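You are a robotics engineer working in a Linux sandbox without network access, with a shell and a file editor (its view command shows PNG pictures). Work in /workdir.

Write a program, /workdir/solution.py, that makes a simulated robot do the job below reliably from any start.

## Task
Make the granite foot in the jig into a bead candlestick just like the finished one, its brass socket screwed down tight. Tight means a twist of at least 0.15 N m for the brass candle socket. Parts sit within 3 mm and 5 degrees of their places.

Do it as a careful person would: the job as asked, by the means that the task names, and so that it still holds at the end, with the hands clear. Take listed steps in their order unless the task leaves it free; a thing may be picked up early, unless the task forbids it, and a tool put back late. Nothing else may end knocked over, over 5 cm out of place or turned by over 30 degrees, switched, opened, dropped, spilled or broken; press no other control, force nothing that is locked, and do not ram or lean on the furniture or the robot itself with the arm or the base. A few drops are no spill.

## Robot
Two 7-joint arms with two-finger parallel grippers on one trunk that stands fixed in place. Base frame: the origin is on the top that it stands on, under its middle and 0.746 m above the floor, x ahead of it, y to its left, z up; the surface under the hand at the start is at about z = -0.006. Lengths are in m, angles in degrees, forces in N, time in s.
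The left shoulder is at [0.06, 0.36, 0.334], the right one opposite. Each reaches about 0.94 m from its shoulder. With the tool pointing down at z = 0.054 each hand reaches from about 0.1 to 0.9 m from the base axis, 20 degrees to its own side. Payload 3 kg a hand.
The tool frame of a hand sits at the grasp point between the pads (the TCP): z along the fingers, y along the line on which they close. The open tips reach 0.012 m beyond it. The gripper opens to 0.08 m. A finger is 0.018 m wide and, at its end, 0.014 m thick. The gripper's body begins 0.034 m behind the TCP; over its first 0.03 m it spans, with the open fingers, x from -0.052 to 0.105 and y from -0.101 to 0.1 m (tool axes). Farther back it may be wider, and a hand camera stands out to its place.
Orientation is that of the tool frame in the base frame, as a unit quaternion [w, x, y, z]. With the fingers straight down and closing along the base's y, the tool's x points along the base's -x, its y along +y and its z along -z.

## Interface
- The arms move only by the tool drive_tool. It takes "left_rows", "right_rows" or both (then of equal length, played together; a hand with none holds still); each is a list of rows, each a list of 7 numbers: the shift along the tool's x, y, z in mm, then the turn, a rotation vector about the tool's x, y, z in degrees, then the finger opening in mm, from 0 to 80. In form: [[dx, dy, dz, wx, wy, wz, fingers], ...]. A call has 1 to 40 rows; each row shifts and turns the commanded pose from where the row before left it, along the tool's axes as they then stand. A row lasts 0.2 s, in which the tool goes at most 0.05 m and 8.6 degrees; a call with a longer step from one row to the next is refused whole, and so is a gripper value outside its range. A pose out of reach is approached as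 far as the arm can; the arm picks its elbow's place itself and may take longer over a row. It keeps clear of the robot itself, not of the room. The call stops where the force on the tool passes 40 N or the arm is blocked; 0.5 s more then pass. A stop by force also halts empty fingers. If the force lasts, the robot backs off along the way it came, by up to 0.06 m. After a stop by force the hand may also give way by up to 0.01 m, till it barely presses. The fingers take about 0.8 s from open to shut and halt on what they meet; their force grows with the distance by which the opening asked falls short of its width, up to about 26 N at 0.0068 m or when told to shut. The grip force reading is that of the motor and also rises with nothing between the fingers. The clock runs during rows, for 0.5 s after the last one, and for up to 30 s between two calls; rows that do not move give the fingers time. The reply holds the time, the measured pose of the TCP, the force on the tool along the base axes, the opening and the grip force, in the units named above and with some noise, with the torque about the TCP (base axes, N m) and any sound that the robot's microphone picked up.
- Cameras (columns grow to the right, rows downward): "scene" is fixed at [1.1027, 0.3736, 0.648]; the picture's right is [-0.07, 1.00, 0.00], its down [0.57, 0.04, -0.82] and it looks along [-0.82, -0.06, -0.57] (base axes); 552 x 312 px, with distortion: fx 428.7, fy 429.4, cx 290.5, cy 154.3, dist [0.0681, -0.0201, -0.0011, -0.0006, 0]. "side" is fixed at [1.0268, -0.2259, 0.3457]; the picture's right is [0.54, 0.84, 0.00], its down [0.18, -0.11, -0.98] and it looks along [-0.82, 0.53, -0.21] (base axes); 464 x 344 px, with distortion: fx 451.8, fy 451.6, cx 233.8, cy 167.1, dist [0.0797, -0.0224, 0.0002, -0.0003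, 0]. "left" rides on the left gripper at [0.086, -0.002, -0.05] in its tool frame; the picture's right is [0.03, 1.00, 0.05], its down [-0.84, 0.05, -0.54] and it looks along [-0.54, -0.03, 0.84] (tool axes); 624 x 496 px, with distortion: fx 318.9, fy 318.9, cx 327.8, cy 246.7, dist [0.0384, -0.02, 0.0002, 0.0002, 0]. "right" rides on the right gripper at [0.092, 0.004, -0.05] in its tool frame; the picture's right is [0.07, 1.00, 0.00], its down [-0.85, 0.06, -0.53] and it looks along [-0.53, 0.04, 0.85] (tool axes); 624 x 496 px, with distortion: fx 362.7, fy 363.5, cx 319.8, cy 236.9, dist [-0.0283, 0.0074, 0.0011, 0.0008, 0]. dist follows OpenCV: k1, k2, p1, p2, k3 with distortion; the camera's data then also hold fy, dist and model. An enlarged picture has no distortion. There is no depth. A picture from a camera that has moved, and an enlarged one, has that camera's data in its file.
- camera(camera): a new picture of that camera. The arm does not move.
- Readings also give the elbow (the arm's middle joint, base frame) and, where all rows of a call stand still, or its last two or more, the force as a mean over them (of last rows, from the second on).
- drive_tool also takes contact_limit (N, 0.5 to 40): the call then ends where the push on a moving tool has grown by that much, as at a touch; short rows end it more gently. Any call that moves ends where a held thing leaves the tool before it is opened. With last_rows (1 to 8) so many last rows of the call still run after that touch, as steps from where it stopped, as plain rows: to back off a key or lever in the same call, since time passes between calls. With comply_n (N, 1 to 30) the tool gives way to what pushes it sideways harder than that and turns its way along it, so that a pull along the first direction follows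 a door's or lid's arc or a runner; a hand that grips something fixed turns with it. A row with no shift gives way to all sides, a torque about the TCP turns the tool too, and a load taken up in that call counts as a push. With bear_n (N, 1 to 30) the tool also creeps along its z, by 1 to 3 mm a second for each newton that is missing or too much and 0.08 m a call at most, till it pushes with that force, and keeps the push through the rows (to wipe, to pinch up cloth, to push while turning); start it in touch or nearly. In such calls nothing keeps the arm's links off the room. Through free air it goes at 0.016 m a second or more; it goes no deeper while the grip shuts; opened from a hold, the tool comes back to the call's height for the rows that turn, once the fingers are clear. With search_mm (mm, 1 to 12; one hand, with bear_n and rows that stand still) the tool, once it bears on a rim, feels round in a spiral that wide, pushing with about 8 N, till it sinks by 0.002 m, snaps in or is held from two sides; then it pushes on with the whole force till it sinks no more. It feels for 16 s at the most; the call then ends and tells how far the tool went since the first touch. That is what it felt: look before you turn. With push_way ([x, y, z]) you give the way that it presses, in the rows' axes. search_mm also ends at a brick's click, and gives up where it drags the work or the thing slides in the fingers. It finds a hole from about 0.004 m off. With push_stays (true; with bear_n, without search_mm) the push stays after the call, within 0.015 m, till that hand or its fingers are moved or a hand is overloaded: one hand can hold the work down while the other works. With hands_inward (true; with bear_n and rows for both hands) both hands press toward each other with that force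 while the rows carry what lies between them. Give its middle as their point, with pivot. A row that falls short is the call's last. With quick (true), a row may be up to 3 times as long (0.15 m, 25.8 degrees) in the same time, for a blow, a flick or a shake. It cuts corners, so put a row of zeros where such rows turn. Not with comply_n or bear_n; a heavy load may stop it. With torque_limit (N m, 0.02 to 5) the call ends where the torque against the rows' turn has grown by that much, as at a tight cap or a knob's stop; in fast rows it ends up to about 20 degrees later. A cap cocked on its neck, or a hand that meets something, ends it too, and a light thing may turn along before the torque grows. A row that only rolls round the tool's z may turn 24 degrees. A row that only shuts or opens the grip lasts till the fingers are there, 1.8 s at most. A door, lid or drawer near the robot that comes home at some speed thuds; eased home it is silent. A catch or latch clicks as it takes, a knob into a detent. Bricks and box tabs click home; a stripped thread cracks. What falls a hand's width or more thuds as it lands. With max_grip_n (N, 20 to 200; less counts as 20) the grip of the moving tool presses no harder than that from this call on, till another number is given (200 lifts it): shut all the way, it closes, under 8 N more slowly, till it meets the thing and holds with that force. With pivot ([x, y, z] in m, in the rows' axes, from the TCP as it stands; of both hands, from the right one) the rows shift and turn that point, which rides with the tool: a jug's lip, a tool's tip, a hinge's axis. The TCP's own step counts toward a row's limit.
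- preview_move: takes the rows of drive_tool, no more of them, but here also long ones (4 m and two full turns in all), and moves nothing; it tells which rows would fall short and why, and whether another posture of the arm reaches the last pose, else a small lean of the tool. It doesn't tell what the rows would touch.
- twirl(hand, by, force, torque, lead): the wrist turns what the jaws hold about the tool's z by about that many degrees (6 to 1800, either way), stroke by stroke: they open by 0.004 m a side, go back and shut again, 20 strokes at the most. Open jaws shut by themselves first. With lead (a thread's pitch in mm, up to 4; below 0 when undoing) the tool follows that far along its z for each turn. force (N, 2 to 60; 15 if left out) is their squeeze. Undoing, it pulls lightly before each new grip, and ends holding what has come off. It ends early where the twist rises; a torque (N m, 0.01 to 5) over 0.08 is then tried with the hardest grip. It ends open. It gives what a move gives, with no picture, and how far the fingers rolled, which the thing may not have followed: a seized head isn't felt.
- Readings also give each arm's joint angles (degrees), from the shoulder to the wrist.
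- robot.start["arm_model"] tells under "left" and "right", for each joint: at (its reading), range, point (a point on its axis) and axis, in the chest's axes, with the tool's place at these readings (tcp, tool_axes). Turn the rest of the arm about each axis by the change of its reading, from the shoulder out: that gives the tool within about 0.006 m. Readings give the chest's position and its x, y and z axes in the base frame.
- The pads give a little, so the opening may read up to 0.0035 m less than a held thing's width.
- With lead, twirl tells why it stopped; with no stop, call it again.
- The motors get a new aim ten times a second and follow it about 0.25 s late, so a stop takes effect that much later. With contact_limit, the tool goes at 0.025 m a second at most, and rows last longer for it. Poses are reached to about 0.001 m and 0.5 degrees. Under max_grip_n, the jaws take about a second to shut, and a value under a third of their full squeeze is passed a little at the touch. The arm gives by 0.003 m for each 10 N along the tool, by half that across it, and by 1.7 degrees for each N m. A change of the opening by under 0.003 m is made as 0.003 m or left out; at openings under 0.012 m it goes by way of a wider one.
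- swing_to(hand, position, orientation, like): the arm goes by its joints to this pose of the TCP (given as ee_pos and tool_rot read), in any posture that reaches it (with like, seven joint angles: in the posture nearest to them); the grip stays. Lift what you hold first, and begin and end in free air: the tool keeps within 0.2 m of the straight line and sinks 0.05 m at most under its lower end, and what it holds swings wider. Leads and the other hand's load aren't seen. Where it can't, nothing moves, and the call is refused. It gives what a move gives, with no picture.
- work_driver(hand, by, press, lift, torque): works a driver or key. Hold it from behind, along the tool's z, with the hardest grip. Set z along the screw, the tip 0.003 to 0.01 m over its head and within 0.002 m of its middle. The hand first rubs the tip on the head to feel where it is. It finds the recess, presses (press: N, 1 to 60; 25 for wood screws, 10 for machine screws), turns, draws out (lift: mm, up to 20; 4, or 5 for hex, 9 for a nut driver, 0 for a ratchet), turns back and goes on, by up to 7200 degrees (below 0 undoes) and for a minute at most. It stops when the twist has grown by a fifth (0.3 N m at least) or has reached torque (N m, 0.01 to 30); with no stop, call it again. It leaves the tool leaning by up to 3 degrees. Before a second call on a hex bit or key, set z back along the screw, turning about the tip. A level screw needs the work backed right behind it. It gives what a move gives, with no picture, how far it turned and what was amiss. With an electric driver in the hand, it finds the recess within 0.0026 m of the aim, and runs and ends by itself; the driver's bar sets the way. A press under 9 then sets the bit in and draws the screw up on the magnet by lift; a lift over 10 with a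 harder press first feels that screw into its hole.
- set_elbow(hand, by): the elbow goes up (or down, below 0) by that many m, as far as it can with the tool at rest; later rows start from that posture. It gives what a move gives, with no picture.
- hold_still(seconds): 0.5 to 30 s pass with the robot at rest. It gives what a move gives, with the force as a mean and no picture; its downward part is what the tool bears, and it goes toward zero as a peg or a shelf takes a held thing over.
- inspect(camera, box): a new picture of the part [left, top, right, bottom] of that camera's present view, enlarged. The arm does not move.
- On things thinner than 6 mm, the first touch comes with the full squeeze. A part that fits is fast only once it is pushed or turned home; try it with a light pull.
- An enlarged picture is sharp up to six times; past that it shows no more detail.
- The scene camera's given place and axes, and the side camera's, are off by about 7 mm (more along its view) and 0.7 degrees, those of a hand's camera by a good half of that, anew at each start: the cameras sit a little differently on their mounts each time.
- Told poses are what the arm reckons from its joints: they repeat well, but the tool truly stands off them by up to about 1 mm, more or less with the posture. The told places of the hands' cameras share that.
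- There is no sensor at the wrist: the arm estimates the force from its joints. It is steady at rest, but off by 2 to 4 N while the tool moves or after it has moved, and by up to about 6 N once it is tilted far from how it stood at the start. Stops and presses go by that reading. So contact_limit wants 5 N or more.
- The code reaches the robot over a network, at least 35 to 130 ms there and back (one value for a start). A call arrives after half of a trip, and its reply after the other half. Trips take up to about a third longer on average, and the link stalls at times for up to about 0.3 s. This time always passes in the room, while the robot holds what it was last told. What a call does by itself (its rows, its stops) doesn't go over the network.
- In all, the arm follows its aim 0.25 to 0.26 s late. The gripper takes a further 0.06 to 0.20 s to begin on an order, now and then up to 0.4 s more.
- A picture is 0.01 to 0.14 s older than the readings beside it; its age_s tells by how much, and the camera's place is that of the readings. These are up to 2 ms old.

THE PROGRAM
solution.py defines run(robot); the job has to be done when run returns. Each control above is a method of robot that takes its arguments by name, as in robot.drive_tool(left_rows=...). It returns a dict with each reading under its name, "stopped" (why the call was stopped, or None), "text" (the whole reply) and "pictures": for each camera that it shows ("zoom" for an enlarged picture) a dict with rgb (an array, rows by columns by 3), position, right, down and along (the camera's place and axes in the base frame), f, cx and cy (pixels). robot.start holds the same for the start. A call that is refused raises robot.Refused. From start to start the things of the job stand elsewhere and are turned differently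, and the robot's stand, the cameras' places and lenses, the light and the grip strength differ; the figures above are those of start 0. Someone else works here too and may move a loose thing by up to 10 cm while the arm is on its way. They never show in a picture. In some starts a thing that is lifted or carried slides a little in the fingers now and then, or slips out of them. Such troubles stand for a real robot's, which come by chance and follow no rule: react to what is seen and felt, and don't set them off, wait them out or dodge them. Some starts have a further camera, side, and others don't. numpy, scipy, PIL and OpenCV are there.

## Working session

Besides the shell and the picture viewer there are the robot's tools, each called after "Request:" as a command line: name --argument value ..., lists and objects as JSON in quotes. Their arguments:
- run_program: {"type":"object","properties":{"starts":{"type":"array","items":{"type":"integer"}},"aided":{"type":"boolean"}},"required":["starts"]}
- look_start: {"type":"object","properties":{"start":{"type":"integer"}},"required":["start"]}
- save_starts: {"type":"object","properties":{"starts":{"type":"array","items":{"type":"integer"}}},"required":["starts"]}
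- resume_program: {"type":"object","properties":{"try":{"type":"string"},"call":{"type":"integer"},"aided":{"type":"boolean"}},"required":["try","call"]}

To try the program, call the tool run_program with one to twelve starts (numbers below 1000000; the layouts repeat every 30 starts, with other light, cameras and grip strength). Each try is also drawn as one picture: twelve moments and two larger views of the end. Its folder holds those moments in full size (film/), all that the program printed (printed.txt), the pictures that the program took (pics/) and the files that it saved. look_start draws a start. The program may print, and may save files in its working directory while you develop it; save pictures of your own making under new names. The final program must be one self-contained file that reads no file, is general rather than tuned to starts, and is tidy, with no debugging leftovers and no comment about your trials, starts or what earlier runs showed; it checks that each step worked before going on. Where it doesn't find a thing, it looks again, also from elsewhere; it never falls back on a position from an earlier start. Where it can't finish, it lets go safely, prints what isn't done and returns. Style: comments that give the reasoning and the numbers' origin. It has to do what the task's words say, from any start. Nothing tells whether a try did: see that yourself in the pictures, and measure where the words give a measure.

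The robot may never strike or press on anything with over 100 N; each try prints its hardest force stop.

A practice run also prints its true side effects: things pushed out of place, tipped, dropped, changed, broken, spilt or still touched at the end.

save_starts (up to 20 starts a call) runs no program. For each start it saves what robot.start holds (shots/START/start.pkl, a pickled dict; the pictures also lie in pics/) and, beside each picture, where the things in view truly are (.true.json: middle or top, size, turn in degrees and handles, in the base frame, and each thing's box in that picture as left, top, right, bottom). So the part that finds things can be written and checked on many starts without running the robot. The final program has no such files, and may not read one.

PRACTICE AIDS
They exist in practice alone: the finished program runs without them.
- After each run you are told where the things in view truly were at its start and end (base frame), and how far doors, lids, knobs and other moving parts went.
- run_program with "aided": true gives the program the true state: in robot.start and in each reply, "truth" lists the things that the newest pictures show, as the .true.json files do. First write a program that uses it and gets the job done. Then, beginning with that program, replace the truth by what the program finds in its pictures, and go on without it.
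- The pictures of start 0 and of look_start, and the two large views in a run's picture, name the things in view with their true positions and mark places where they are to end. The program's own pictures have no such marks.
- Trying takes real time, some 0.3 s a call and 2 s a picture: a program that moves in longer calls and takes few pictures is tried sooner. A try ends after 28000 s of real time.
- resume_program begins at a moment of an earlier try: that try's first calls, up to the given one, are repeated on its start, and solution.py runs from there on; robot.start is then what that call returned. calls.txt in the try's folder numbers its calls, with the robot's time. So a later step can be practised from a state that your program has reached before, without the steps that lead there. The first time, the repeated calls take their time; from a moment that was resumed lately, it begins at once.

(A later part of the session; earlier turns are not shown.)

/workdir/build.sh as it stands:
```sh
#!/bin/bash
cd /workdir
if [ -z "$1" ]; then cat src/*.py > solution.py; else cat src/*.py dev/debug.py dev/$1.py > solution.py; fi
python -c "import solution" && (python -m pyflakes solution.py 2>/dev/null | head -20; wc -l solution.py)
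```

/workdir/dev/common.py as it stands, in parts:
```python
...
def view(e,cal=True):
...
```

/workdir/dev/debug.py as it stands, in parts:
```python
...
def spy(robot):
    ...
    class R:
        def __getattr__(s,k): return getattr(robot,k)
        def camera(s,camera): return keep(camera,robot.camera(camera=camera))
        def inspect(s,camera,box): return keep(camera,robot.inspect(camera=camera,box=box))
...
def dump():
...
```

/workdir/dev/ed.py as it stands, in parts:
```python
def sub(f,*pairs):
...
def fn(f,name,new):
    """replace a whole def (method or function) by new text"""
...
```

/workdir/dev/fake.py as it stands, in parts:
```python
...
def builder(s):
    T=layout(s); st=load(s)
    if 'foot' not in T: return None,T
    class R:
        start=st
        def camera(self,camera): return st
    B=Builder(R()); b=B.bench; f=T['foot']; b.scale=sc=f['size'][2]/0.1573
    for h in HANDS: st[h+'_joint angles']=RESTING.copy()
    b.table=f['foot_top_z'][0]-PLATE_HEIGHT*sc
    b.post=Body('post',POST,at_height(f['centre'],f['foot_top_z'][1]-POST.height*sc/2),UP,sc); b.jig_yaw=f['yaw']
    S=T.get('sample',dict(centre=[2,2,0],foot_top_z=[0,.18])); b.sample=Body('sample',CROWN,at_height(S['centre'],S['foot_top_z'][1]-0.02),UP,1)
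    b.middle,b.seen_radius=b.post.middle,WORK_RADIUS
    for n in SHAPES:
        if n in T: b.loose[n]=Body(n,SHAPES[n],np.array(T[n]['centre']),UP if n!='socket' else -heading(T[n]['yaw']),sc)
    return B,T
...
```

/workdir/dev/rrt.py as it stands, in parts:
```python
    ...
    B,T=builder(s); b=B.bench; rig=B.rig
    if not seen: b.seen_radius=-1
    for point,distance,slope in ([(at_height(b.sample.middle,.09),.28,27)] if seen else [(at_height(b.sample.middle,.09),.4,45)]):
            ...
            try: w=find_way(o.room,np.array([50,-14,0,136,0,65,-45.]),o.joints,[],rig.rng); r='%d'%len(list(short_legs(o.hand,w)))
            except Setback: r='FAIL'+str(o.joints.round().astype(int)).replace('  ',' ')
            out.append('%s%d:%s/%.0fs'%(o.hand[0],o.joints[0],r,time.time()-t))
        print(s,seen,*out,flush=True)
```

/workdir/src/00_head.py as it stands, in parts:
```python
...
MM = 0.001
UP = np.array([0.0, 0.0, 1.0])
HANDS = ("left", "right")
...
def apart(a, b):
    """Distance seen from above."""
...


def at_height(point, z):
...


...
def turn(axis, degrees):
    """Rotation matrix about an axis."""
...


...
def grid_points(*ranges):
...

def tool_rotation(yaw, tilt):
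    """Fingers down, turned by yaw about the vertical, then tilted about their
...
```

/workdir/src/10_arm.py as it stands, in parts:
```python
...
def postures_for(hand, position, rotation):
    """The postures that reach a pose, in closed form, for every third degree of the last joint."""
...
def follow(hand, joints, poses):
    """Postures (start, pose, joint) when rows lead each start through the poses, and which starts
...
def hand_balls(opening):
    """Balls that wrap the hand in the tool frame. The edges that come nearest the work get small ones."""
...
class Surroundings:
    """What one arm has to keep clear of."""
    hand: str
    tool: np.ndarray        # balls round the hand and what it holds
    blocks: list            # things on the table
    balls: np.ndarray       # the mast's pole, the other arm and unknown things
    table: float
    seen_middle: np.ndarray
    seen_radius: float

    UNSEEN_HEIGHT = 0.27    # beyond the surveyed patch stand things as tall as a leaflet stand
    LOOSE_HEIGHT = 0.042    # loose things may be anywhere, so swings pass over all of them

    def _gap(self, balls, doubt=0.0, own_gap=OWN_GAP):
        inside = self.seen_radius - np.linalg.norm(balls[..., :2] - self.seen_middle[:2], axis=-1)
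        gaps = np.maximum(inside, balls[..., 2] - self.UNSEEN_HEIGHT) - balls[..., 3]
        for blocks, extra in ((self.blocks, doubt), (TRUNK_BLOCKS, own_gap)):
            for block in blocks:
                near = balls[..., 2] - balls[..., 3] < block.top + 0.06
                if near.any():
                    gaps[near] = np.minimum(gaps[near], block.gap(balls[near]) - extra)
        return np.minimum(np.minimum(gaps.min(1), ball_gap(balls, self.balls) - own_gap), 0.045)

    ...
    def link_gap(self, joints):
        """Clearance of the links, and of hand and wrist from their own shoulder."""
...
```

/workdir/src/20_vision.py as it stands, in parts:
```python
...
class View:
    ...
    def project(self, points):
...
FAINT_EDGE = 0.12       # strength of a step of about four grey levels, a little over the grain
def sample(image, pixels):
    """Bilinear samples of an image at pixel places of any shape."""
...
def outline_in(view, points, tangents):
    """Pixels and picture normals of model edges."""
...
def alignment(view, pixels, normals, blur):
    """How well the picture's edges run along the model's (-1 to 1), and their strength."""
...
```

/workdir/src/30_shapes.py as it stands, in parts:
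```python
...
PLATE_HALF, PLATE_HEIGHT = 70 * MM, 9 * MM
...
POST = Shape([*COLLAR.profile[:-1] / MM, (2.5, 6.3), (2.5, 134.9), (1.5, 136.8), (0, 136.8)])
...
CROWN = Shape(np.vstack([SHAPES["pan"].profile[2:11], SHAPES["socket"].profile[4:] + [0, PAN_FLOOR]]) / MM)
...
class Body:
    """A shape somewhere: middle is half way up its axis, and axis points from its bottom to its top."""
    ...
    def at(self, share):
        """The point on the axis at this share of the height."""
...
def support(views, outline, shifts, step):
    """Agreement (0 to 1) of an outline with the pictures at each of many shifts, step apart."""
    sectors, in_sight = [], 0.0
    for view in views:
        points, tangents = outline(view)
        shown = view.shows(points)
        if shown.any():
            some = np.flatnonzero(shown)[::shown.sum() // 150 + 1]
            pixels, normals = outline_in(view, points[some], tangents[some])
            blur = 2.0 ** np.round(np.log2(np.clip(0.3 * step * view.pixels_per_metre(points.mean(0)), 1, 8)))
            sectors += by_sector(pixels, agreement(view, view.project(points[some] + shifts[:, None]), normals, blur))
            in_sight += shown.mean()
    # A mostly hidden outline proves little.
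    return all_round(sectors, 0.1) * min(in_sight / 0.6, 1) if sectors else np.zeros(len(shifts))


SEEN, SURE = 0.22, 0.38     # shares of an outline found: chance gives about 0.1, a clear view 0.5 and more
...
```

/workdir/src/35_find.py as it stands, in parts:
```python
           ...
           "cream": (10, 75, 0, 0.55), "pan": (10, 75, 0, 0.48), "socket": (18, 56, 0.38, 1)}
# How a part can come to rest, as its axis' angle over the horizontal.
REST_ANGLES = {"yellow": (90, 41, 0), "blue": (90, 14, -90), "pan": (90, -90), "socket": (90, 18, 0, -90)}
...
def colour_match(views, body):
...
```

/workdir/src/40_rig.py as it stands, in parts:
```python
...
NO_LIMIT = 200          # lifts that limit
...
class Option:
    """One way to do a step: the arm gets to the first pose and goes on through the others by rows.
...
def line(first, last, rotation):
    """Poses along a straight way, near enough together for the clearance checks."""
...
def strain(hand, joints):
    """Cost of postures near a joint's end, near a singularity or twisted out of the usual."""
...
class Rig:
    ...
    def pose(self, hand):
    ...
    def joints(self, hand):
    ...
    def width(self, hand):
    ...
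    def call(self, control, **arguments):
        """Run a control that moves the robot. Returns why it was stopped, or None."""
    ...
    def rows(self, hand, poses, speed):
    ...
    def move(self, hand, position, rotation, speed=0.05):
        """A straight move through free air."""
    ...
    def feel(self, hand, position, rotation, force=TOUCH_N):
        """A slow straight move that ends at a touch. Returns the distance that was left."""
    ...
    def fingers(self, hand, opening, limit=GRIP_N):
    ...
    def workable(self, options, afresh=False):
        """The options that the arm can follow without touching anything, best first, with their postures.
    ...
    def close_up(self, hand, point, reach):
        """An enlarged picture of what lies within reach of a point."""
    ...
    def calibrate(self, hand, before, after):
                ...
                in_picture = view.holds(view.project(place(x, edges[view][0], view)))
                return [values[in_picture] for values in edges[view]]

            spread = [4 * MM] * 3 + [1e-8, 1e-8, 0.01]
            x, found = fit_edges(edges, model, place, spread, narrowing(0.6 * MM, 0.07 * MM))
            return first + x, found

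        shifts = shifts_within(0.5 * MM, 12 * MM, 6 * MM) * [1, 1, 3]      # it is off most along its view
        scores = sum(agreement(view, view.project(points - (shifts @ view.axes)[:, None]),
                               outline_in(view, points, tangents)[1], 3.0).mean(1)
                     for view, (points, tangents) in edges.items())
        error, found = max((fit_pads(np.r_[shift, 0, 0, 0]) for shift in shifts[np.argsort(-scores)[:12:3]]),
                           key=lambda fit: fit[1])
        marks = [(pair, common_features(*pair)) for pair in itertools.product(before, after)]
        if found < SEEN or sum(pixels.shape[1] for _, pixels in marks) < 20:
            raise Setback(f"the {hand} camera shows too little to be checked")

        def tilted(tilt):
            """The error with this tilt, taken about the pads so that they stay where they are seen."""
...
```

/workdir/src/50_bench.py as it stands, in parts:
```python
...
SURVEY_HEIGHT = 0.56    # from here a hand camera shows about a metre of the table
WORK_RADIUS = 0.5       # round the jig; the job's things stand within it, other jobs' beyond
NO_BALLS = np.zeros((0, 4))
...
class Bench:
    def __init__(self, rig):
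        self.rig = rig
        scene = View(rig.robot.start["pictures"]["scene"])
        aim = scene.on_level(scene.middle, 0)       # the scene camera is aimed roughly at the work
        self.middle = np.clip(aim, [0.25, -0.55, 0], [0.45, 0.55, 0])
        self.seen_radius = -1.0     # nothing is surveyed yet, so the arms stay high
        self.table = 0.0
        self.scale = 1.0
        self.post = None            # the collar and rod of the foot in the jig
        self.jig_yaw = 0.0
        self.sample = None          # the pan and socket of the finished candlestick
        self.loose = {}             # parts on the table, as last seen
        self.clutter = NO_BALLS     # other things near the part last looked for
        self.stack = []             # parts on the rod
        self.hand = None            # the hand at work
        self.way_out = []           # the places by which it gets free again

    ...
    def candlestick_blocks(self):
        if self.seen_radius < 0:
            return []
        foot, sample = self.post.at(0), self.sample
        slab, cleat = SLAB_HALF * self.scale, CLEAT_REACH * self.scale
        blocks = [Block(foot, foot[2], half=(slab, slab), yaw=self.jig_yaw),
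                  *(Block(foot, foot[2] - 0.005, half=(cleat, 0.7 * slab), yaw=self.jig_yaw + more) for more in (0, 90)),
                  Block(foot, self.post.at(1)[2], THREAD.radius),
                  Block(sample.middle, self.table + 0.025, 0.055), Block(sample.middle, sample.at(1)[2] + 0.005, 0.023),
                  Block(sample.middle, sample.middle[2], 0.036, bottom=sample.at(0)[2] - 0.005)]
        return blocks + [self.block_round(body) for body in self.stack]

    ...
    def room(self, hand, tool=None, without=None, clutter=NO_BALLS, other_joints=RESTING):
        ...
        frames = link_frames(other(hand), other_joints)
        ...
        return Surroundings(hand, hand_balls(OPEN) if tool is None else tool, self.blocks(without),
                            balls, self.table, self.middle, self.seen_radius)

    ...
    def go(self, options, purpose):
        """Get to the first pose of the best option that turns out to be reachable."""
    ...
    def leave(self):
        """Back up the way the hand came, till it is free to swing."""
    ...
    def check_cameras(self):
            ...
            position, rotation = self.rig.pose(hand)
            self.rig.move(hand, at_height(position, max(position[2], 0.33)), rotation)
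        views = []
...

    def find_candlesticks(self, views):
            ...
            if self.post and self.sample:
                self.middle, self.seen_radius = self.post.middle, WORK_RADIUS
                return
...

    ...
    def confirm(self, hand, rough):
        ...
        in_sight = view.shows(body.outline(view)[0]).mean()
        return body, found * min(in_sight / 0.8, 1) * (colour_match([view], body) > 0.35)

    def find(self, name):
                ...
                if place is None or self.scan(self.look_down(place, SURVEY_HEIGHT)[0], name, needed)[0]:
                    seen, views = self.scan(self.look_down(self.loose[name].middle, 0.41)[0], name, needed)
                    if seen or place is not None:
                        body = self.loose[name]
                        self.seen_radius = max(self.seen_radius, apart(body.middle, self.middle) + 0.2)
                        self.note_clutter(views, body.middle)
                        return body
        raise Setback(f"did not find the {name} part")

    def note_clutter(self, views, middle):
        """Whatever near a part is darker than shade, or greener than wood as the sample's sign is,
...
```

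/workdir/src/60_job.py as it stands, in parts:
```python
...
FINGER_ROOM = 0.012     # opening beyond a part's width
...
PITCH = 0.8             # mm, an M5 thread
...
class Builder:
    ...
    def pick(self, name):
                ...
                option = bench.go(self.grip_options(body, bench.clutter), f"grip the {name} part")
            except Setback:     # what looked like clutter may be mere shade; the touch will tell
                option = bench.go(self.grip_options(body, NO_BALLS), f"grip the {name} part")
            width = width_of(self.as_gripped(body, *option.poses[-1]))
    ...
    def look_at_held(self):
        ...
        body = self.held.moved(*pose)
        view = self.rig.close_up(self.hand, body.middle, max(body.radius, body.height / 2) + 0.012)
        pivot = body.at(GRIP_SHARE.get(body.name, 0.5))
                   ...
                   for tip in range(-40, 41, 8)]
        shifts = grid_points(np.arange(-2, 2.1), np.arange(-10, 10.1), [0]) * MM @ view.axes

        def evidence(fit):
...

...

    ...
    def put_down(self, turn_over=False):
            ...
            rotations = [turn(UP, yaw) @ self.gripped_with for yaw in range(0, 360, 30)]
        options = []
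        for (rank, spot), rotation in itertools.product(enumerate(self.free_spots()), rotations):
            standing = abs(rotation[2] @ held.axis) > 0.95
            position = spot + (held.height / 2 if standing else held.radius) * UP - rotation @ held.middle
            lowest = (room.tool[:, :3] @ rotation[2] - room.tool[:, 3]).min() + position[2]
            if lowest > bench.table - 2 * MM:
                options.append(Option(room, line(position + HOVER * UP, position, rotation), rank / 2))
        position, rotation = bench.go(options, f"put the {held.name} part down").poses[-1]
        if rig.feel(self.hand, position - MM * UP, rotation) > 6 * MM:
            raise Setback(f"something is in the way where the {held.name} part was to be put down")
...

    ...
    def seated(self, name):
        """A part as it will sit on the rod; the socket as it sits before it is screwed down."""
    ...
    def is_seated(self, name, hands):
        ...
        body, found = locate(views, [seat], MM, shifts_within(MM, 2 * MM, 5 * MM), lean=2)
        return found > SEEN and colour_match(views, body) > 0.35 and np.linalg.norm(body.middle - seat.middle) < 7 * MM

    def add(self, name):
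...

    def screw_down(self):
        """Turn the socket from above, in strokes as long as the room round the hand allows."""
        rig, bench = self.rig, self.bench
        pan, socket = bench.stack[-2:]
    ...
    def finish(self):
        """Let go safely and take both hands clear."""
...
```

```bash
cd /workdir/dev && python - <<'E'
from ed import *
sub('10','''    seen_middle: np.ndarray
    seen_radius: float

    UNSEEN_HEIGHT = 0.27    # beyond the surveyed patch stand things as tall as a leaflet stand
''','''    patches: list           # middle and radius of the places where the arm may come low

    UNSEEN_HEIGHT = 0.31    # beyond them stand things as tall as a leaflet stand
''','''        inside = self.seen_radius - np.linalg.norm(balls[..., :2] - self.seen_middle[:2], axis=-1)
        gaps = np.maximum(inside, balls[..., 2] - self.UNSEEN_HEIGHT) - balls[..., 3]
''','''        inside = [radius - apart(balls, middle) for middle, radius in self.patches]
        gaps = np.max([balls[..., 2] - self.UNSEEN_HEIGHT, *inside], 0) - balls[..., 3]
''')
sub('50','''        self.seen_radius = -1.0     # nothing''','''        self.patches = []           # nothing''','if self.seen_radius < 0:','if not self.patches:',
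'balls, self.table, self.middle, self.seen_radius)','balls, self.table, self.patches)',
'self.middle, self.seen_radius = self.post.middle, WORK_RADIUS','self.middle, self.patches = self.post.middle, [(self.post.middle, WORK_RADIUS)]',
'''                        body = self.loose[name]
                        self.seen_radius = max(self.seen_radius, apart(body.middle, self.middle) + 0.2)
                        self.note_clutter(views, body.middle)
                        return body
''','''                        del self.patches[1:]
                        self.note_clutter(views, self.loose[name].middle)
                        return self.loose[name]
''','self.loose[name].middle, 0.41)','self.loose[name].middle, NEAR_HEIGHT)',
'''WORK_RADIUS = 0.5 ''','''NEAR_HEIGHT = 0.43      # the lowest at which the hand passes over everything
WORK_RADIUS = 0.49''','max(position[2], 0.33)','max(position[2], Surroundings.UNSEEN_HEIGHT + 0.05)')
sub('60','''            except Setback:     # what looked like clutter may be mere shade; the touch will tell
''','''            except Setback:
                # What looked like clutter may be mere shade, or the part lies far out; the touch will tell.
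                bench.patches.append((body.middle, 0.2))
''','''        return found > SEEN and colour_match(views, body) > 0.35 and np.linalg.norm(body.middle - seat.middle) < 7 * MM
''','''        needed = SEEN if colour_match(views, body) > RIGHT_COLOUR else SURE     # a glint can hide the colour
        return found > needed and np.linalg.norm(body.middle - seat.middle) < 7 * MM
''','max(body.radius, body.height / 2) + 0.012)','max(body.radius, body.height / 2) + 0.016)',
'''        shifts = grid_points(np.arange(-2, 2.1), np.arange(-10, 10.1), [0]) * MM @ view.axes
''','''        shifts = grid_points(range(-2, 3), range(-16, 17), range(-12, 13, 6)) * MM @ view.axes
''')
sub('50','(colour_match([view], body) > 0.35)','(colour_match([view], body) > RIGHT_COLOUR)')
sub('35','''# How a part can come''','''RIGHT_COLOUR = 0.35     # share of a part's surface that has to be within its range; the rest may be glint or shade
# How a part can come''')
fn('20','agreement','''
def agreement(view, points, normals, shifts, blur):
    """Support for each point of an outline at each shift: near 1 on the real thing,
    about 0 on clutter or a bare top. The shifts are taken in batches to keep the arrays small."""
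    batches = []
    for batch in np.array_split(shifts, len(shifts) // 500 + 1):
        aligned, strength = alignment(view, view.project(points + batch[:, None]), np.float32(normals), blur)
        batches.append(aligned * (aligned * strength) ** 2 / (strength ** 2 + FAINT_EDGE ** 2))
    return np.vstack(batches)
''')
sub('30','agreement(view, view.project(points[some] + shifts[:, None]), normals, blur)','agreement(view, points[some], normals, shifts, blur)')
sub('40','''        scores = sum(agreement(view, view.project(points - (shifts @ view.axes)[:, None]),
                               outline_in(view, points, tangents)[1], 3.0).mean(1)
''','''        scores = sum(agreement(view, points, outline_in(view, points, tangents)[1], -shifts @ view.axes, 3.0).mean(1)
''')
sub('60','''        options = []
        for hand in HANDS:
            room = bench.room(hand, hand_balls(opening + 4 * MM))
            for yaw, stroke in itertools.product(range(0, 360, 15), (150, 90, 45)):
                poses = line(grip + 0.05 * UP, grip, tool_rotation(yaw, 0))
                poses += [(grip, tool_rotation(yaw - rolled, 0)) for rolled in range(15, stroke + 16, 15)]
                options.append(Option(room, poses, 300 / stroke, stroke))
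        option = bench.go(options, "screw the socket down")
''','''        option = bench.go(self.screw_options(grip, opening), "screw the socket down")
''','''    def screw_down(self):
        """Turn the socket from above, in strokes as long as the room round the hand allows."""
''','''    def screw_options(self, grip, opening):
        """Ways to turn the socket from above, in strokes as long as the room round the hand allows."""
        for hand in HANDS:
            room = self.bench.room(hand, hand_balls(opening + 4 * MM))
            for yaw, stroke in itertools.product(range(0, 360, 15), (150, 90, 45)):
                poses = line(grip + 0.05 * UP, grip, tool_rotation(yaw, 0))
                poses += [(grip, tool_rotation(yaw - rolled, 0)) for rolled in range(15, stroke + 16, 15)]
                yield Option(room, poses, 300 / stroke, stroke)

    def screw_down(self):
''')
E
sed -i 's/b.middle,b.seen_radius=b.post.middle,WORK_RADIUS/b.middle,b.patches=b.post.middle,[(b.post.middle,WORK_RADIUS)]/' fake.py; sed -i 's/b.seen_radius=-1/b.patches=[]/' rrt.py
cat > t.py <<'E'
from fake import *
for s in (0,1,15):
    B,T=builder(s); b=B.bench
    for n in 'teal cream red yellow blue pan socket'.split(): b.stack.append(B.seated(n)); b.loose.pop(n)
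    grip=b.stack[-1].at(1)-7*MM*UP
    print(s,grip.round(3),'sample',b.sample.middle.round(2))
    for hand in HANDS:
        room=b.room(hand,hand_balls(0.041))
        for dz in (0.05,0):
          J=np.vstack([postures_for(hand,grip+dz*UP,tool_rotation(y,0)) for y in (0,90,180,270)])
          if not len(J): print(hand,'no ik'); continue
          g=room.link_gap(J); o=np.argsort(strain(hand,J))
          print(hand,dz,len(J),'best gap %.1f'%(g.max()*1e3),J[g.argmax()].round(),'easiest %.1f'%(g[o[0]]*1e3),J[o[0]].round(), (g>.002).sum())
E
python t.py
```

```text
0 [0.29  0.421 0.187] sample [0.55 0.48 0.16]
left no ik
left no ik
right no ik
right no ik
1 [0.268 0.405 0.177] sample [0.58 0.48 0.15]
left no ik
left no ik
right 0.05 66 best gap -22.2 [ 54.  70.  60.  40. -54.  87.  88.] easiest -40.3 [  73.   58.    5.   43.   -4.   78. -104.] 0
right 0 80 best gap -31.1 [-126.  -69. -131.   46.  -46.   79.   88.] easiest -51.3 [  73.   59.    4.   48.   -4.   72. -104.] 0
15 [0.224 0.461 0.193] sample [0.46 0.52 0.16]
left no ik
left no ik
right no ik
right no ik
```

```bash
cd /workdir/dev && python - <<'E'
from ed import *
fn('60','screw_options','''
    def screw_options(self, grip, opening):
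        """Ways to swing the hand round the rod's axis, in strokes as long as the room allows.
        Close to a shoulder the hand cannot stand upright, so there it has to lean."""
        for hand in HANDS:
            room = self.bench.room(hand, hand_balls(opening))
            for yaw, tilt, stroke in itertools.product(range(0, 360, 15), range(-60, 61, 15), (150, 105, 75, 45)):
                poses = line(grip + 0.05 * UP, grip, tool_rotation(yaw, tilt))
                poses += [(grip, tool_rotation(yaw - turned, tilt)) for turned in range(15, stroke + 1, 15)]
                yield Option(room, poses, 300 / stroke + abs(tilt) / 20, stroke)
''')
E
cat > t.py <<'E'
from fake import *
for s in eval(sys.argv[1]):
    B,T=builder(s)
    if not B: continue
    b=B.bench
    for n in 'teal cream red yellow blue pan socket'.split(): b.stack.append(B.seated(n)); b.loose.pop(n,None)
    grip=b.stack[-1].at(1)-7*MM*UP; t=time.time()
    for o in itertools.islice(B.rig.workable(B.screw_options(grip,0.037),afresh=True),1):
        tr,_=follow(o.hand,o.joints,o.poses)
        print(s,grip.round(3),o.hand,'tilt',tilt(o),'stroke',o.detail,'cost %.1f'%o.cost,o.joints.round(),tr[0,-1].round(),'%.0fs'%(time.time()-t))
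E
python t.py "range(30)"
```

```text
(no output)
```

```bash
cd /workdir/dev && python t.py "[0,1,15,5]"; echo rc $?; cat t.py | head -5; grep -n -A10 "def screw_options" ../src/60_job.py
```

```text
rc 0
from fake import *
for s in eval(sys.argv[1]):
    B,T=builder(s)
    if not B: continue
    b=B.bench
329:    def screw_options(self, grip, opening):
330-        """Ways to swing the hand round the rod's axis, in strokes as long as the room allows.
331-        Close to a shoulder the hand cannot stand upright, so there it has to lean."""
332-        for hand in HANDS:
333-            room = self.bench.room(hand, hand_balls(opening))
334-            for yaw, tilt, stroke in itertools.product(range(0, 360, 15), range(-60, 61, 15), (150, 105, 75, 45)):
335-                poses = line(grip + 0.05 * UP, grip, tool_rotation(yaw, tilt))
336-                poses += [(grip, tool_rotation(yaw - turned, tilt)) for turned in range(15, stroke + 1, 15)]
337-                yield Option(room, poses, 300 / stroke + abs(tilt) / 20, stroke)
338-
339-    def screw_down(self):
```

```bash
cd /workdir/dev && sed -i 's/grip,0.037/grip,2*b.stack[-1].radius+FINGER_ROOM/' t.py && python t.py "range(30)"
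```

```text
0 [0.29  0.421 0.187] left tilt 45 stroke 105 cost 8.5 [-40. -25.   4. 161.  28.  84.  25.] [-21. -15.  22. 159. -16.  75. -21.] 8s
1 [0.268 0.405 0.177] left tilt 60 stroke 105 cost 9.0 [-13. -13. -22. 156.  19.  93.  19.] [ 12.  -6.   1. 159. -27.  84. -14.] 7s
2 [0.219 0.026 0.205] right tilt 0 stroke 150 cost 5.0 [ 66. -16.   2. 149.   1.  47. -53.] [ 50. -11.  18. 151.   5.  39.  94.] 4s
3 [ 0.325 -0.268  0.183] left tilt 0 stroke 150 cost 5.0 [75. 29. -9. 93.  5. 58. 64.] [ 53.  33.  17.  95. -11.  53. -76.] 4s
4 [ 0.148 -0.008  0.182] left tilt 0 stroke 150 cost 5.1 [ 61. -22.  17. 157.   9.  44.  70.] [ 80. -14.  -3. 159.  -1.  34. -72.] 4s
5 [ 0.401 -0.248  0.182] left tilt 0 stroke 150 cost 5.0 [ 74.  33. -16.  88.  10.  61. 100.] [ 52.  35.  10.  91.  -7.  55. -40.] 4s
6 [ 0.228 -0.053  0.17 ] left tilt 0 stroke 150 cost 4.8 [ 62.  -8.   6. 146.   1.  42.  52.] [ 64.  -1.   4. 147.   0.  34. -97.] 3s
7 [ 0.283 -0.047  0.187] left tilt 0 stroke 150 cost 4.8 [ 59.  -6.   2. 142.   0.  45.  46.] [  60.   -1.    1.  144.    0.   37. -104.] 3s
8 [ 0.266 -0.084  0.186] left tilt 0 stroke 150 cost 5.2 [ 40.  -3.  25. 137.   2.  46.  49.] [ 34.   4.  31. 139.  -3.  38. -98.] 4s
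9 [ 0.407 -0.179  0.174] right tilt 0 stroke 150 cost 4.9 [ 37. -18. -10. 155.  -5.  42. -59.] [ 22. -10.   6. 157.   2.  33.  86.] 4s
10 [ 0.359 -0.262  0.195] left tilt 0 stroke 150 cost 5.0 [ 73.  30. -10.  90.   6.  61.  61.] [ 51.  34.  16.  92. -10.  56. -80.] 3s
11 [0.223 0.002 0.187] right tilt 0 stroke 150 cost 4.9 [  78.  -18.  -13.  153.   -6.   45. -185.] [ 62. -11.   4. 156.   1.  35. -40.] 4s
13 [ 0.179 -0.041  0.181] left tilt 0 stroke 150 cost 4.9 [ 72. -13.   2. 150.   1.  43.  73.] [ 83.  -7.  -9. 152.  -2.  35. -75.] 4s
14 [ 0.399 -0.198  0.175] left tilt 0 stroke 150 cost 5.0 [ 69.  25. -12. 101.   6.  55.  55.] [ 46.  29.  14. 103.  -9.  49. -86.] 4s
15 [0.224 0.461 0.193] left tilt 60 stroke 105 cost 9.3 [-59. -21.  -1. 161.  25.  96.  19.] [-33. -11.  24. 159. -18.  87. -15.] 6s
16 [0.23  0.15  0.183] right tilt 0 stroke 150 cost 5.0 [  56.    6.   15.  127.   -2.   47. -182.] [ 71.  10.   1. 129.  -0.  40. -33.] 3s
17 [0.31  0.5   0.206] left tilt 30 stroke 105 cost 7.4 [-41. -29.  -1. 158.  22.  73.  37.] [-26. -19.   7. 158. -16.  67. -26.] 7s
18 [0.213 0.028 0.176] right tilt 0 stroke 150 cost 5.0 [ 63. -13.   6. 151.   2.  43. -53.] [ 52.  -7.  17. 153.   3.  34.  96.] 4s
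19 [ 0.352 -0.299  0.185] left tilt 0 stroke 150 cost 5.1 [ 83.  38. -23.  80.  16.  65.  88.] [ 63.  39.   4.  83.  -3.  58. -52.] 4s
20 [ 0.281 -0.013  0.178] left tilt 0 stroke 150 cost 4.9 [ 53. -11.   7. 148.   2.  43.  43.] [  59.   -4.    0.  150.    0.   34. -106.] 4s
21 [ 0.206 -0.038  0.17 ] left tilt 0 stroke 150 cost 4.9 [ 71. -11.  -1. 150.  -0.  42.  70.] [ 78.  -4.  -8. 152.  -1.  33. -79.] 4s
22 [ 0.358 -0.251  0.177] left tilt 0 stroke 150 cost 5.0 [ 79.  30. -17.  94.  10.  58.  43.] [ 56.  33.   9.  96.  -6.  52. -97.] 4s
23 [0.196 0.025 0.202] right tilt 0 stroke 150 cost 5.0 [ 69. -18.   2. 151.   1.  47. -50.] [ 52. -12.  19. 153.   6.  38.  96.] 4s
24 [ 0.216 -0.049  0.186] left tilt 0 stroke 150 cost 4.9 [ 73. -11.  -4. 146.  -1.  44.  70.] [ 81.  -5. -12. 149.  -2.  36. -80.] 3s
25 [ 0.202 -0.031  0.204] left tilt 0 stroke 150 cost 4.9 [ 60. -17.  10. 149.   4.  48.  52.] [ 75. -11.  -5. 152.  -1.  39. -94.] 3s
26 [ 0.281 -0.007  0.179] left tilt 0 stroke 150 cost 4.8 [ 55. -12.   4. 148.   1.  43.  43.] [  63.   -5.   -4.  150.   -1.   35. -106.] 4s
27 [ 0.358 -0.179  0.182] left tilt 0 stroke 150 cost 4.9 [ 72.  18. -12. 110.   5.  52.  43.] [  50.   22.   11.  112.   -6.   46. -100.] 4s
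28 [ 0.424 -0.243  0.176] left tilt 0 stroke 150 cost 5.0 [ 68.  34. -11.  87.   7.  60.  55.] [ 46.  38.  16.  88. -12.  55. -85.] 5s
29 [0.249 0.027 0.179] right tilt 0 stroke 150 cost 4.9 [ 64. -11.  -0. 148.  -0.  43. -56.] [ 56.  -5.   8. 150.   1.  35.  93.] 4s
```

```bash
cd /workdir && cat > dev/screwtest.py <<'E'

def from_truth(robot,foot,top,yaw,sample):
    B=Builder(spy(robot)); b=B.bench; b.scale=sc=(top[1]-top[0])/0.1573; b.table=top[0]-PLATE_HEIGHT*sc
    b.post=Body('post',POST,at_height(foot,top[1]-POST.height*sc/2),UP,sc); b.jig_yaw=yaw
    b.sample=Body('sample',CROWN,np.array(sample),UP,1); b.middle,b.patches=b.post.middle,[(b.post.middle,WORK_RADIUS)]
    for n in 'teal cream red yellow blue pan socket'.split(): b.stack.append(B.seated(n))
    for h in HANDS: B.rig.opening[h]=B.rig.width(h) if B.rig.width(h)<.08 else .08
    return B
def run(robot):
    B=from_truth(robot,(0.2905,0.421),(0.003,0.1605),-91,(0.55,0.485,0.16)); rig,b=B.rig,B.bench
    socket=b.stack[-1]; opening,grip=2*socket.radius+FINGER_ROOM,socket.at(1)-9*MM*UP
    o=b.go(B.screw_options(grip,opening),'screw'); hand,stroke,R=o.hand,o.detail,o.poses[0][1]
    print(TRACE[-1])
    rig.fingers(hand,opening); print('left',rig.feel(hand,grip,R))
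    tq=lambda:rig.reading[hand+'_ft_torque'][2]
    for k in range(30):
        rig.fingers(hand,0,NO_LIMIT); t0=tq(); w=rig.width(hand); g=rig.reading[hand+'_gripper_force']; F0=np.array(rig.reading[hand+'_wrist_force'])
        if k<19: grip=grip-stroke/360*PITCH*MM*UP
        st=rig.call('drive_tool',torque_limit=0.25,**rig.rows(hand,[(grip,turn(UP,-stroke)@R)],0.05)); t1=tq(); F1=np.array(rig.reading[hand+'_wrist_force'])
        if k==0 or st and k<25: txt=rig.reading['text']
        a=Rotation.from_matrix(rig.pose(hand)[1]@R.T).as_rotvec(degrees=True)[2]; snd=rig.reading.get('heard')
        rig.fingers(hand,opening); t2=tq(); F2=np.array(rig.reading[hand+'_wrist_force'])
        rig.move(hand,grip,R)
        z=''
        if k%4==1: rig.close_up(hand,socket.middle,0.03); z=NOWTR['socket']['centre'],NOWTR['socket']['tilt']
        print(k,'w%.1f g%.0f'%(w*1e3,g),'turn %.0f'%a,'STOP' if st else '',t0,t1,t2,(F1-F2).round(),z,snd or '')
    print(txt[:300]); b.leave(); B.finish(); dump()
E
./build.sh screwtest; tail -12 runs/025_start30/calls.txt
```

```text
2084 solution.py
333 625.3 s drive_tool
334 626.5 s drive_tool
335 627.5 s drive_tool
336 628.7 s drive_tool
337 630.7 s drive_tool
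338 632.7 s drive_tool
339 632.8 s inspect
340 638.0 s swing_to
341 639.6 s swing_to
342 641.3 s swing_to
343 643.7 s swing_to
344 646.1 s swing_to
```

Request:
resume_program --try "025_start30" --call 344 --aided true

```text
start 30: the program crashed; ended at 646 s after 2 calls; force stops 0; side effects: none; picture: runs/026_start30/film.png
truly, at the start (base frame, m): teal clay bead middle [0.192, 0.188, 0.008], turned 170.0 degrees; cream clay bead middle [0.317, 0.585, 0.004], turned 0.0 degrees; red clay bead middle [0.42, 0.464, 0.009], turned 79.0 degrees; yellow clay bead middle [0.409, 0.684, 0.006], turned 34.0 degrees; blue clay bead middle [0.455, 0.231, 0.006], turned 123.0 degrees; enamel drip pan middle [0.39, 0.615, 0.0], turned 54.0 degrees; brass candle socket middle [0.376, 0.386, 0.009], turned 82.0 degrees; finished candlestick middle [0.55, 0.485, 0.085], turned -102.0 degrees; granite foot middle [0.29, 0.421, 0.082], turned -91.0 degrees; sample sign middle [0.559, 0.644, 0.015], turned -76.0 degrees; letter o block middle [0.383, -0.135, 0.006], turned -86.0 degrees; green clay bead middle [0.22, 0.556, 0.009], turned -110.0 degrees; letter d block middle [0.475, -0.205, 0.006], turned -100.0 degrees; letter y block middle [0.308, -0.134, 0.006], turned -91.0 degrees; purple clay bead middle [0.253, 0.708, 0.008], turned -86.0 degrees; letter s block middle [0.377, -0.22, 0.007], turned -92.0 degrees
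truly, at the end (base frame, m): teal clay bead middle [0.29, 0.421, 0.043], turned -125.0 degrees; cream clay bead middle [0.291, 0.421, 0.066], turned -15.0 degrees; red clay bead middle [0.29, 0.421, 0.09], turned -13.0 degrees; yellow clay bead middle [0.29, 0.422, 0.116], turned 20.0 degrees; blue clay bead middle [0.291, 0.422, 0.138], turned 154.0 degrees; enamel drip pan middle [0.29, 0.421, 0.155], turned 37.0 degrees; brass candle socket middle [0.291, 0.421, 0.176], turned -43.0 degrees
Traceback (most recent call last):
  File "solution.py", line 2067, in run
    B=from_truth(robot,(0.2905,0.421),(0.003,0.1605),-91,(0.55,0.485,0.16)); rig,b=B.rig,B.bench
  File "solution.py", line 2060, in from_truth
    B=Builder(spy(robot)); b=B.bench; b.scale=sc=(top[1]-top[0])/0.1573; b.table=top[0]-PLATE_HEIGHT*sc
  File "solution.py", line 2019, in wrapped
    r=old(*a,**k)
  File "solution.py", line 1605, in __init__
    self.bench = Bench(self.rig)
                 ~~~~~^^^^^^^^^^
  File "solution.py", line 2019, in wrapped
    r=old(*a,**k)
  File "solution.py", line 1273, in __init__
    scene = View(rig.robot.start["pictures"]["scene"])
                 ~~~~~~~~~~~~~~~~~~~~~~~~~~~^^^^^^^^^
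KeyError: 'scene'
```

```bash
cd /workdir && sed -i 's/View(rig.robot.start\["pictures"\]\["scene"\])/View(rig.robot.camera(camera="scene")["pictures"]["scene"])/' src/50_bench.py && sed -i "s/def camera(s,camera): return keep(camera,robot.camera(camera=camera))/def camera(s,camera): return keep(camera,robot.camera(camera=camera)) if camera in HANDS else robot.camera(camera=camera)/" dev/debug.py && ./build.sh screwtest
```

```text
2084 solution.py
```

Request:
resume_program --try "025_start30" --call 344 --aided true

```text
start 30: the program ran to its end; ended at 925 s after 139 calls; force stops 0; side effects: none; picture: runs/027_start30/film.png
truly, at the start (base frame, m): teal clay bead middle [0.192, 0.188, 0.008], turned 170.0 degrees; cream clay bead middle [0.317, 0.585, 0.004], turned 0.0 degrees; red clay bead middle [0.42, 0.464, 0.009], turned 79.0 degrees; yellow clay bead middle [0.409, 0.684, 0.006], turned 34.0 degrees; blue clay bead middle [0.455, 0.231, 0.006], turned 123.0 degrees; enamel drip pan middle [0.39, 0.615, 0.0], turned 54.0 degrees; brass candle socket middle [0.376, 0.386, 0.009], turned 82.0 degrees; finished candlestick middle [0.55, 0.485, 0.085], turned -102.0 degrees; granite foot middle [0.29, 0.421, 0.082], turned -91.0 degrees; sample sign middle [0.559, 0.644, 0.015], turned -76.0 degrees; letter o block middle [0.383, -0.135, 0.006], turned -86.0 degrees; green clay bead middle [0.22, 0.556, 0.009], turned -110.0 degrees; letter d block middle [0.475, -0.205, 0.006], turned -100.0 degrees; letter y block middle [0.308, -0.134, 0.006], turned -91.0 degrees; purple clay bead middle [0.253, 0.708, 0.008], turned -86.0 degrees; letter s block middle [0.377, -0.22, 0.007], turned -92.0 degrees
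truly, at the end (base frame, m): teal clay bead middle [0.29, 0.422, 0.043], turned -126.0 degrees; cream clay bead middle [0.291, 0.421, 0.066], turned -16.0 degrees; red clay bead middle [0.29, 0.422, 0.09], turned -14.0 degrees; yellow clay bead middle [0.29, 0.422, 0.116], turned 18.0 degrees; blue clay bead middle [0.29, 0.422, 0.138], turned 153.0 degrees; enamel drip pan middle [0.29, 0.421, 0.155], turned 36.0 degrees; brass candle socket middle [0.29, 0.421, 0.171], turned -110.0 degrees
658/2 went screw left cost 9.0 tilt 45 105 [-40. -25.   3. 161.  28.  83.  25.] gap 2.5 
left 0.0010902828173271785
0 w28.4 g44 turn -104  0.33 0.31 0.32 [-2.  2.  8.]  
1 w28.6 g44 turn -105  0.15 0.32 0.14 [-1. -0. -2.] ([0.29, 0.421, 0.176], 0) 
2 w28.2 g44 turn -58 STOP 0.08 0.25 0.25 [ 0. -1.  0.]  
3 w28.4 g44 turn -49 STOP 0.0 0.36 0.32 [ 0. -1.  0.]  
4 w28.3 g44 turn -76 STOP 0.0 0.23 0.21 [0. 0. 0.]  
5 w28.4 g45 turn -93 STOP 0.17 0.28 0.23 [ 1.  0. -1.] ([0.29, 0.421, 0.175], 0) 
6 w28.5 g44 turn -105  0.12 0.28 0.32 [-0.  1.  1.]  
7 w28.2 g44 turn -105  0.09 0.02 0.05 [-1. -1. -0.]  
8 w28.4 g44 turn -72 STOP 0.09 0.25 0.25 [0. 1. 0.]  
9 w28.3 g44 turn -26 STOP -0.02 0.12 0.08 [-1. -1.  1.] ([0.291, 0.421, 0.174], 0) 
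10 w28.2 g44 turn -36 STOP -0.05 0.35 0.32 [-0.  1.  0.]  
11 w28.5 g43 turn -105  0.22 -0.05 -0.02 [-1.  2.  0.]  
12 w28.5 g44 turn -105  0.22 -0.06 -0.05 [-2.  1.  0.]  
13 w28.2 g44 turn -44 STOP 0.09 0.34 0.34 [-0. -0.  0.] ([0.29, 0.421, 0.174], 0) 
14 w28.2 g44 turn -105  0.15 0.02 0.17 [ 1. -1. -1.]  
15 w28.4 g44 turn -26 STOP -0.05 0.08 0.04 [-1. -1.  0.]  
16 w28.3 g44 turn -43 STOP 0.09 0.22 0.21 [ 1. -1.  0.]  
17 w28.4 g44 turn -51 STOP -0.02 0.24 0.27 [ 1. -1.  0.] ([0.291, 0.422, 0.173], 0) 
18 w28.2 g44 turn -95 STOP -0.02 0.28 0.28 [-0.  1.  0.]  
19 w28.5 g44 turn -105  0.04 0.29 0.25 [ 0.  1. -0.]  
20 w28.3 g44 turn -54 STOP 0.03 0.18 0.19 [-0. -1. -0.]  
21 w28.5 g44 turn -17 STOP -0.06 -0.08 -0.05 [ 0. -1.  1.] ([0.29, 0.421, 0.173], 0) 
22 w28.2 g45 turn -38 STOP 0.06 0.1 0.11 [1. 1. 0.]  
23 w28.3 g44 turn -105  0.23 0.31 0.29 [-0.  1.  0.]  
24 w28.5 g44 turn -99 STOP 0.13 0.05 0.04 [ 0. -1.  0.]  
25 w28.3 g44 turn -40 STOP 0.04 0.05 0.05 [ 0. -1.  0.] ([0.29, 0.421, 0.172], 0) 
26 w28.4 g44 turn -105  0.12 0.23 0.25 [ 0. -2. -0.]  
27 w28.2 g44 turn -105  0.01 0.05 0.08 [ 2. -2. -0.]  
28 w28.2 g44 turn -48 STOP -0.01 0.24 0.22 [-0. -1.  0.]  
29 w28.3 g44 turn -105  -0.02 0.04 0.09 [ 1. -0.  0.] ([0.29, 0.421, 0.171], 0) 
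t: 868.5
left_ee_pos: [0.2904, 0.421, 0.1796]
left_tool_rot: [-0.376, 0.193, 0.902, 0.081]
left_wrist_force: [-1.6, 1.8, -0.6]
left_ft_torque: [-0.25, 0.04, 0.05]
left_width: 0.0285
left_gripper_force: 43.5
left_joint angles: [-3.0, -11.2, 2.0, 157.6, -17.9, 76.5, -14.3]
left_elbow: [0.0798, 0.358,
```

```bash
cd /workdir && python - <<'E'
s=open('dev/screwtest.py').read()
a=s.index("    for k in range(30):")
s=s[:a]+'''    for k in range(34):
        N=20 if k<29 else 26
        rig.fingers(hand,0,N); t0=tq(); w=rig.width(hand); g=rig.reading[hand+'_gripper_force']
        if k<19: grip=grip-stroke/360*PITCH*MM*UP
        st=rig.call('drive_tool',**rig.rows(hand,[(grip,turn(UP,-(stroke if k<26 or k%2 else 20))@R)],0.05)); t1=tq(); snd=rig.reading.get('heard')
        m=[]
        if k>15:
          for _ in range(2): rig.call('hold_still',seconds=0.5); m.append(tq())
        txt=rig.reading['text']; F1=np.array(rig.reading[hand+'_wrist_force'])
        rig.fingers(hand,opening); t2=tq(); F2=np.array(rig.reading[hand+'_wrist_force'])
        if k>15: rig.call('hold_still',seconds=0.5)
        t3=tq()
        rig.move(hand,grip,R)
        z=''
        if k%4==1 and k>15: rig.close_up(hand,socket.middle,0.03); z=NOWTR['socket']['centre'],NOWTR['socket']['yaw']
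        if k>15: print(k,'g%.0f'%g,'STOP' if st else '',t0,'|',t1,m,'|',t2,t3,(F1-F2).round(),z,snd or '')
    print(txt[-250:]); b.leave(); B.finish(); dump()
'''
open('dev/screwtest.py','w').write(s)
E
./build.sh screwtest
```

```text
2089 solution.py
```

Request:
resume_program --try "025_start30" --call 344 --aided true

```text
start 30: the program ran to its end; ended at 1052 s after 206 calls; force stops 0; side effects: none; picture: runs/028_start30/film.png
truly, at the start (base frame, m): teal clay bead middle [0.192, 0.188, 0.008], turned 170.0 degrees; cream clay bead middle [0.317, 0.585, 0.004], turned 0.0 degrees; red clay bead middle [0.42, 0.464, 0.009], turned 79.0 degrees; yellow clay bead middle [0.409, 0.684, 0.006], turned 34.0 degrees; blue clay bead middle [0.455, 0.231, 0.006], turned 123.0 degrees; enamel drip pan middle [0.39, 0.615, 0.0], turned 54.0 degrees; brass candle socket middle [0.376, 0.386, 0.009], turned 82.0 degrees; finished candlestick middle [0.55, 0.485, 0.085], turned -102.0 degrees; granite foot middle [0.29, 0.421, 0.082], turned -91.0 degrees; sample sign middle [0.559, 0.644, 0.015], turned -76.0 degrees; letter o block middle [0.383, -0.135, 0.006], turned -86.0 degrees; green clay bead middle [0.22, 0.556, 0.009], turned -110.0 degrees; letter d block middle [0.475, -0.205, 0.006], turned -100.0 degrees; letter y block middle [0.308, -0.134, 0.006], turned -91.0 degrees; purple clay bead middle [0.253, 0.708, 0.008], turned -86.0 degrees; letter s block middle [0.377, -0.22, 0.007], turned -92.0 degrees
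truly, at the end (base frame, m): teal clay bead middle [0.29, 0.422, 0.043], turned -127.0 degrees; cream clay bead middle [0.291, 0.421, 0.066], turned -16.0 degrees; red clay bead middle [0.29, 0.422, 0.09], turned -15.0 degrees; yellow clay bead middle [0.29, 0.422, 0.116], turned 17.0 degrees; blue clay bead middle [0.29, 0.422, 0.138], turned 152.0 degrees; enamel drip pan middle [0.29, 0.422, 0.155], turned 34.0 degrees; brass candle socket middle [0.29, 0.421, 0.171], turned 69.0 degrees
658/2 went screw left cost 9.0 tilt 45 105 [-40. -25.   3. 161.  28.  83.  25.] gap 2.5 
left 0.0011866445949837053
16 g17  -0.16 | 0.15 [0.16, 0.18] | 0.18 0.18 [1. 1. 0.]  
17 g18  0.01 | -0.07 [-0.08, -0.08] | -0.06 -0.07 [-1.  0.  4.] ([0.29, 0.421, 0.172], -134.0) 
18 g17  0.01 | 0.34 [0.29, 0.32] | 0.31 0.31 [1. 1. 0.]  
19 g17  -0.1 | -0.03 [0.1, 0.11] | 0.08 0.08 [1. 1. 0.]  
20 g17  0.09 | 0.21 [0.23, 0.23] | 0.23 0.24 [-1.  1.  0.]  
21 g18  -0.08 | 0.09 [0.2, 0.21] | 0.18 0.17 [ 1. -0. -0.] ([0.29, 0.421, 0.171], 165.0) 
22 g18  0.05 | 0.09 [0.0, -0.06] | -0.09 -0.08 [ 2. -0.  0.]  
23 g18  0.18 | 0.19 [0.09, 0.06] | -0.05 -0.05 [ 1. -1.  0.]  
24 g17  0.04 | 0.44 [0.31, 0.29] | 0.11 0.11 [-2.  1.  0.]  
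25 g17  -0.12 | 0.23 [0.15, 0.14] | 0.0 0.01 [1. 1. 0.] ([0.29, 0.421, 0.171], 80.0) 
26 g18  0.02 | 0.02 [0.02, 0.0] | -0.03 -0.11 [-0.  1.  0.]  
27 g18  0.11 | 0.04 [-0.01, -0.02] | -0.14 -0.14 [-0.  2.  0.]  
28 g18  -0.16 | 0.34 [0.18, 0.16] | 0.04 0.03 [-1.  0. -0.]  
29 g25  -0.08 | 0.31 [0.22, 0.15] | 0.02 0.02 [-2. -2.  0.] ([0.29, 0.421, 0.171], 74.0) 
30 g26  0.03 | 0.6 [0.44, 0.36] | 0.19 0.18 [-1.  1.  0.]  
31 g23  0.14 | 0.31 [0.19, 0.19] | 0.06 0.09 [2. 0. 0.]  
32 g26  -0.05 | 0.59 [0.41, 0.34] | 0.11 0.13 [-2.  1.  4.]  
33 g26  0.01 | 0.22 [0.12, 0.09] | 0.11 0.1 [-1. -1. -0.] ([0.29, 0.421, 0.171], 69.0) 
right_width: 0.0395
right_gripper_force: 0.0
right_joint angles: [-105.4, -20.2, -4.1, 125.1, -1.2, 74.8, -43.9]
right_elbow: [0.0629, -0.3279, 0.659]
chest position: [-0.0, -0.0, 0.334]
chest axes: [[1.0, 0.0, 0.0], [0.0, 1.0, 0.0], [0.0, 0.0, 1.0]]
```

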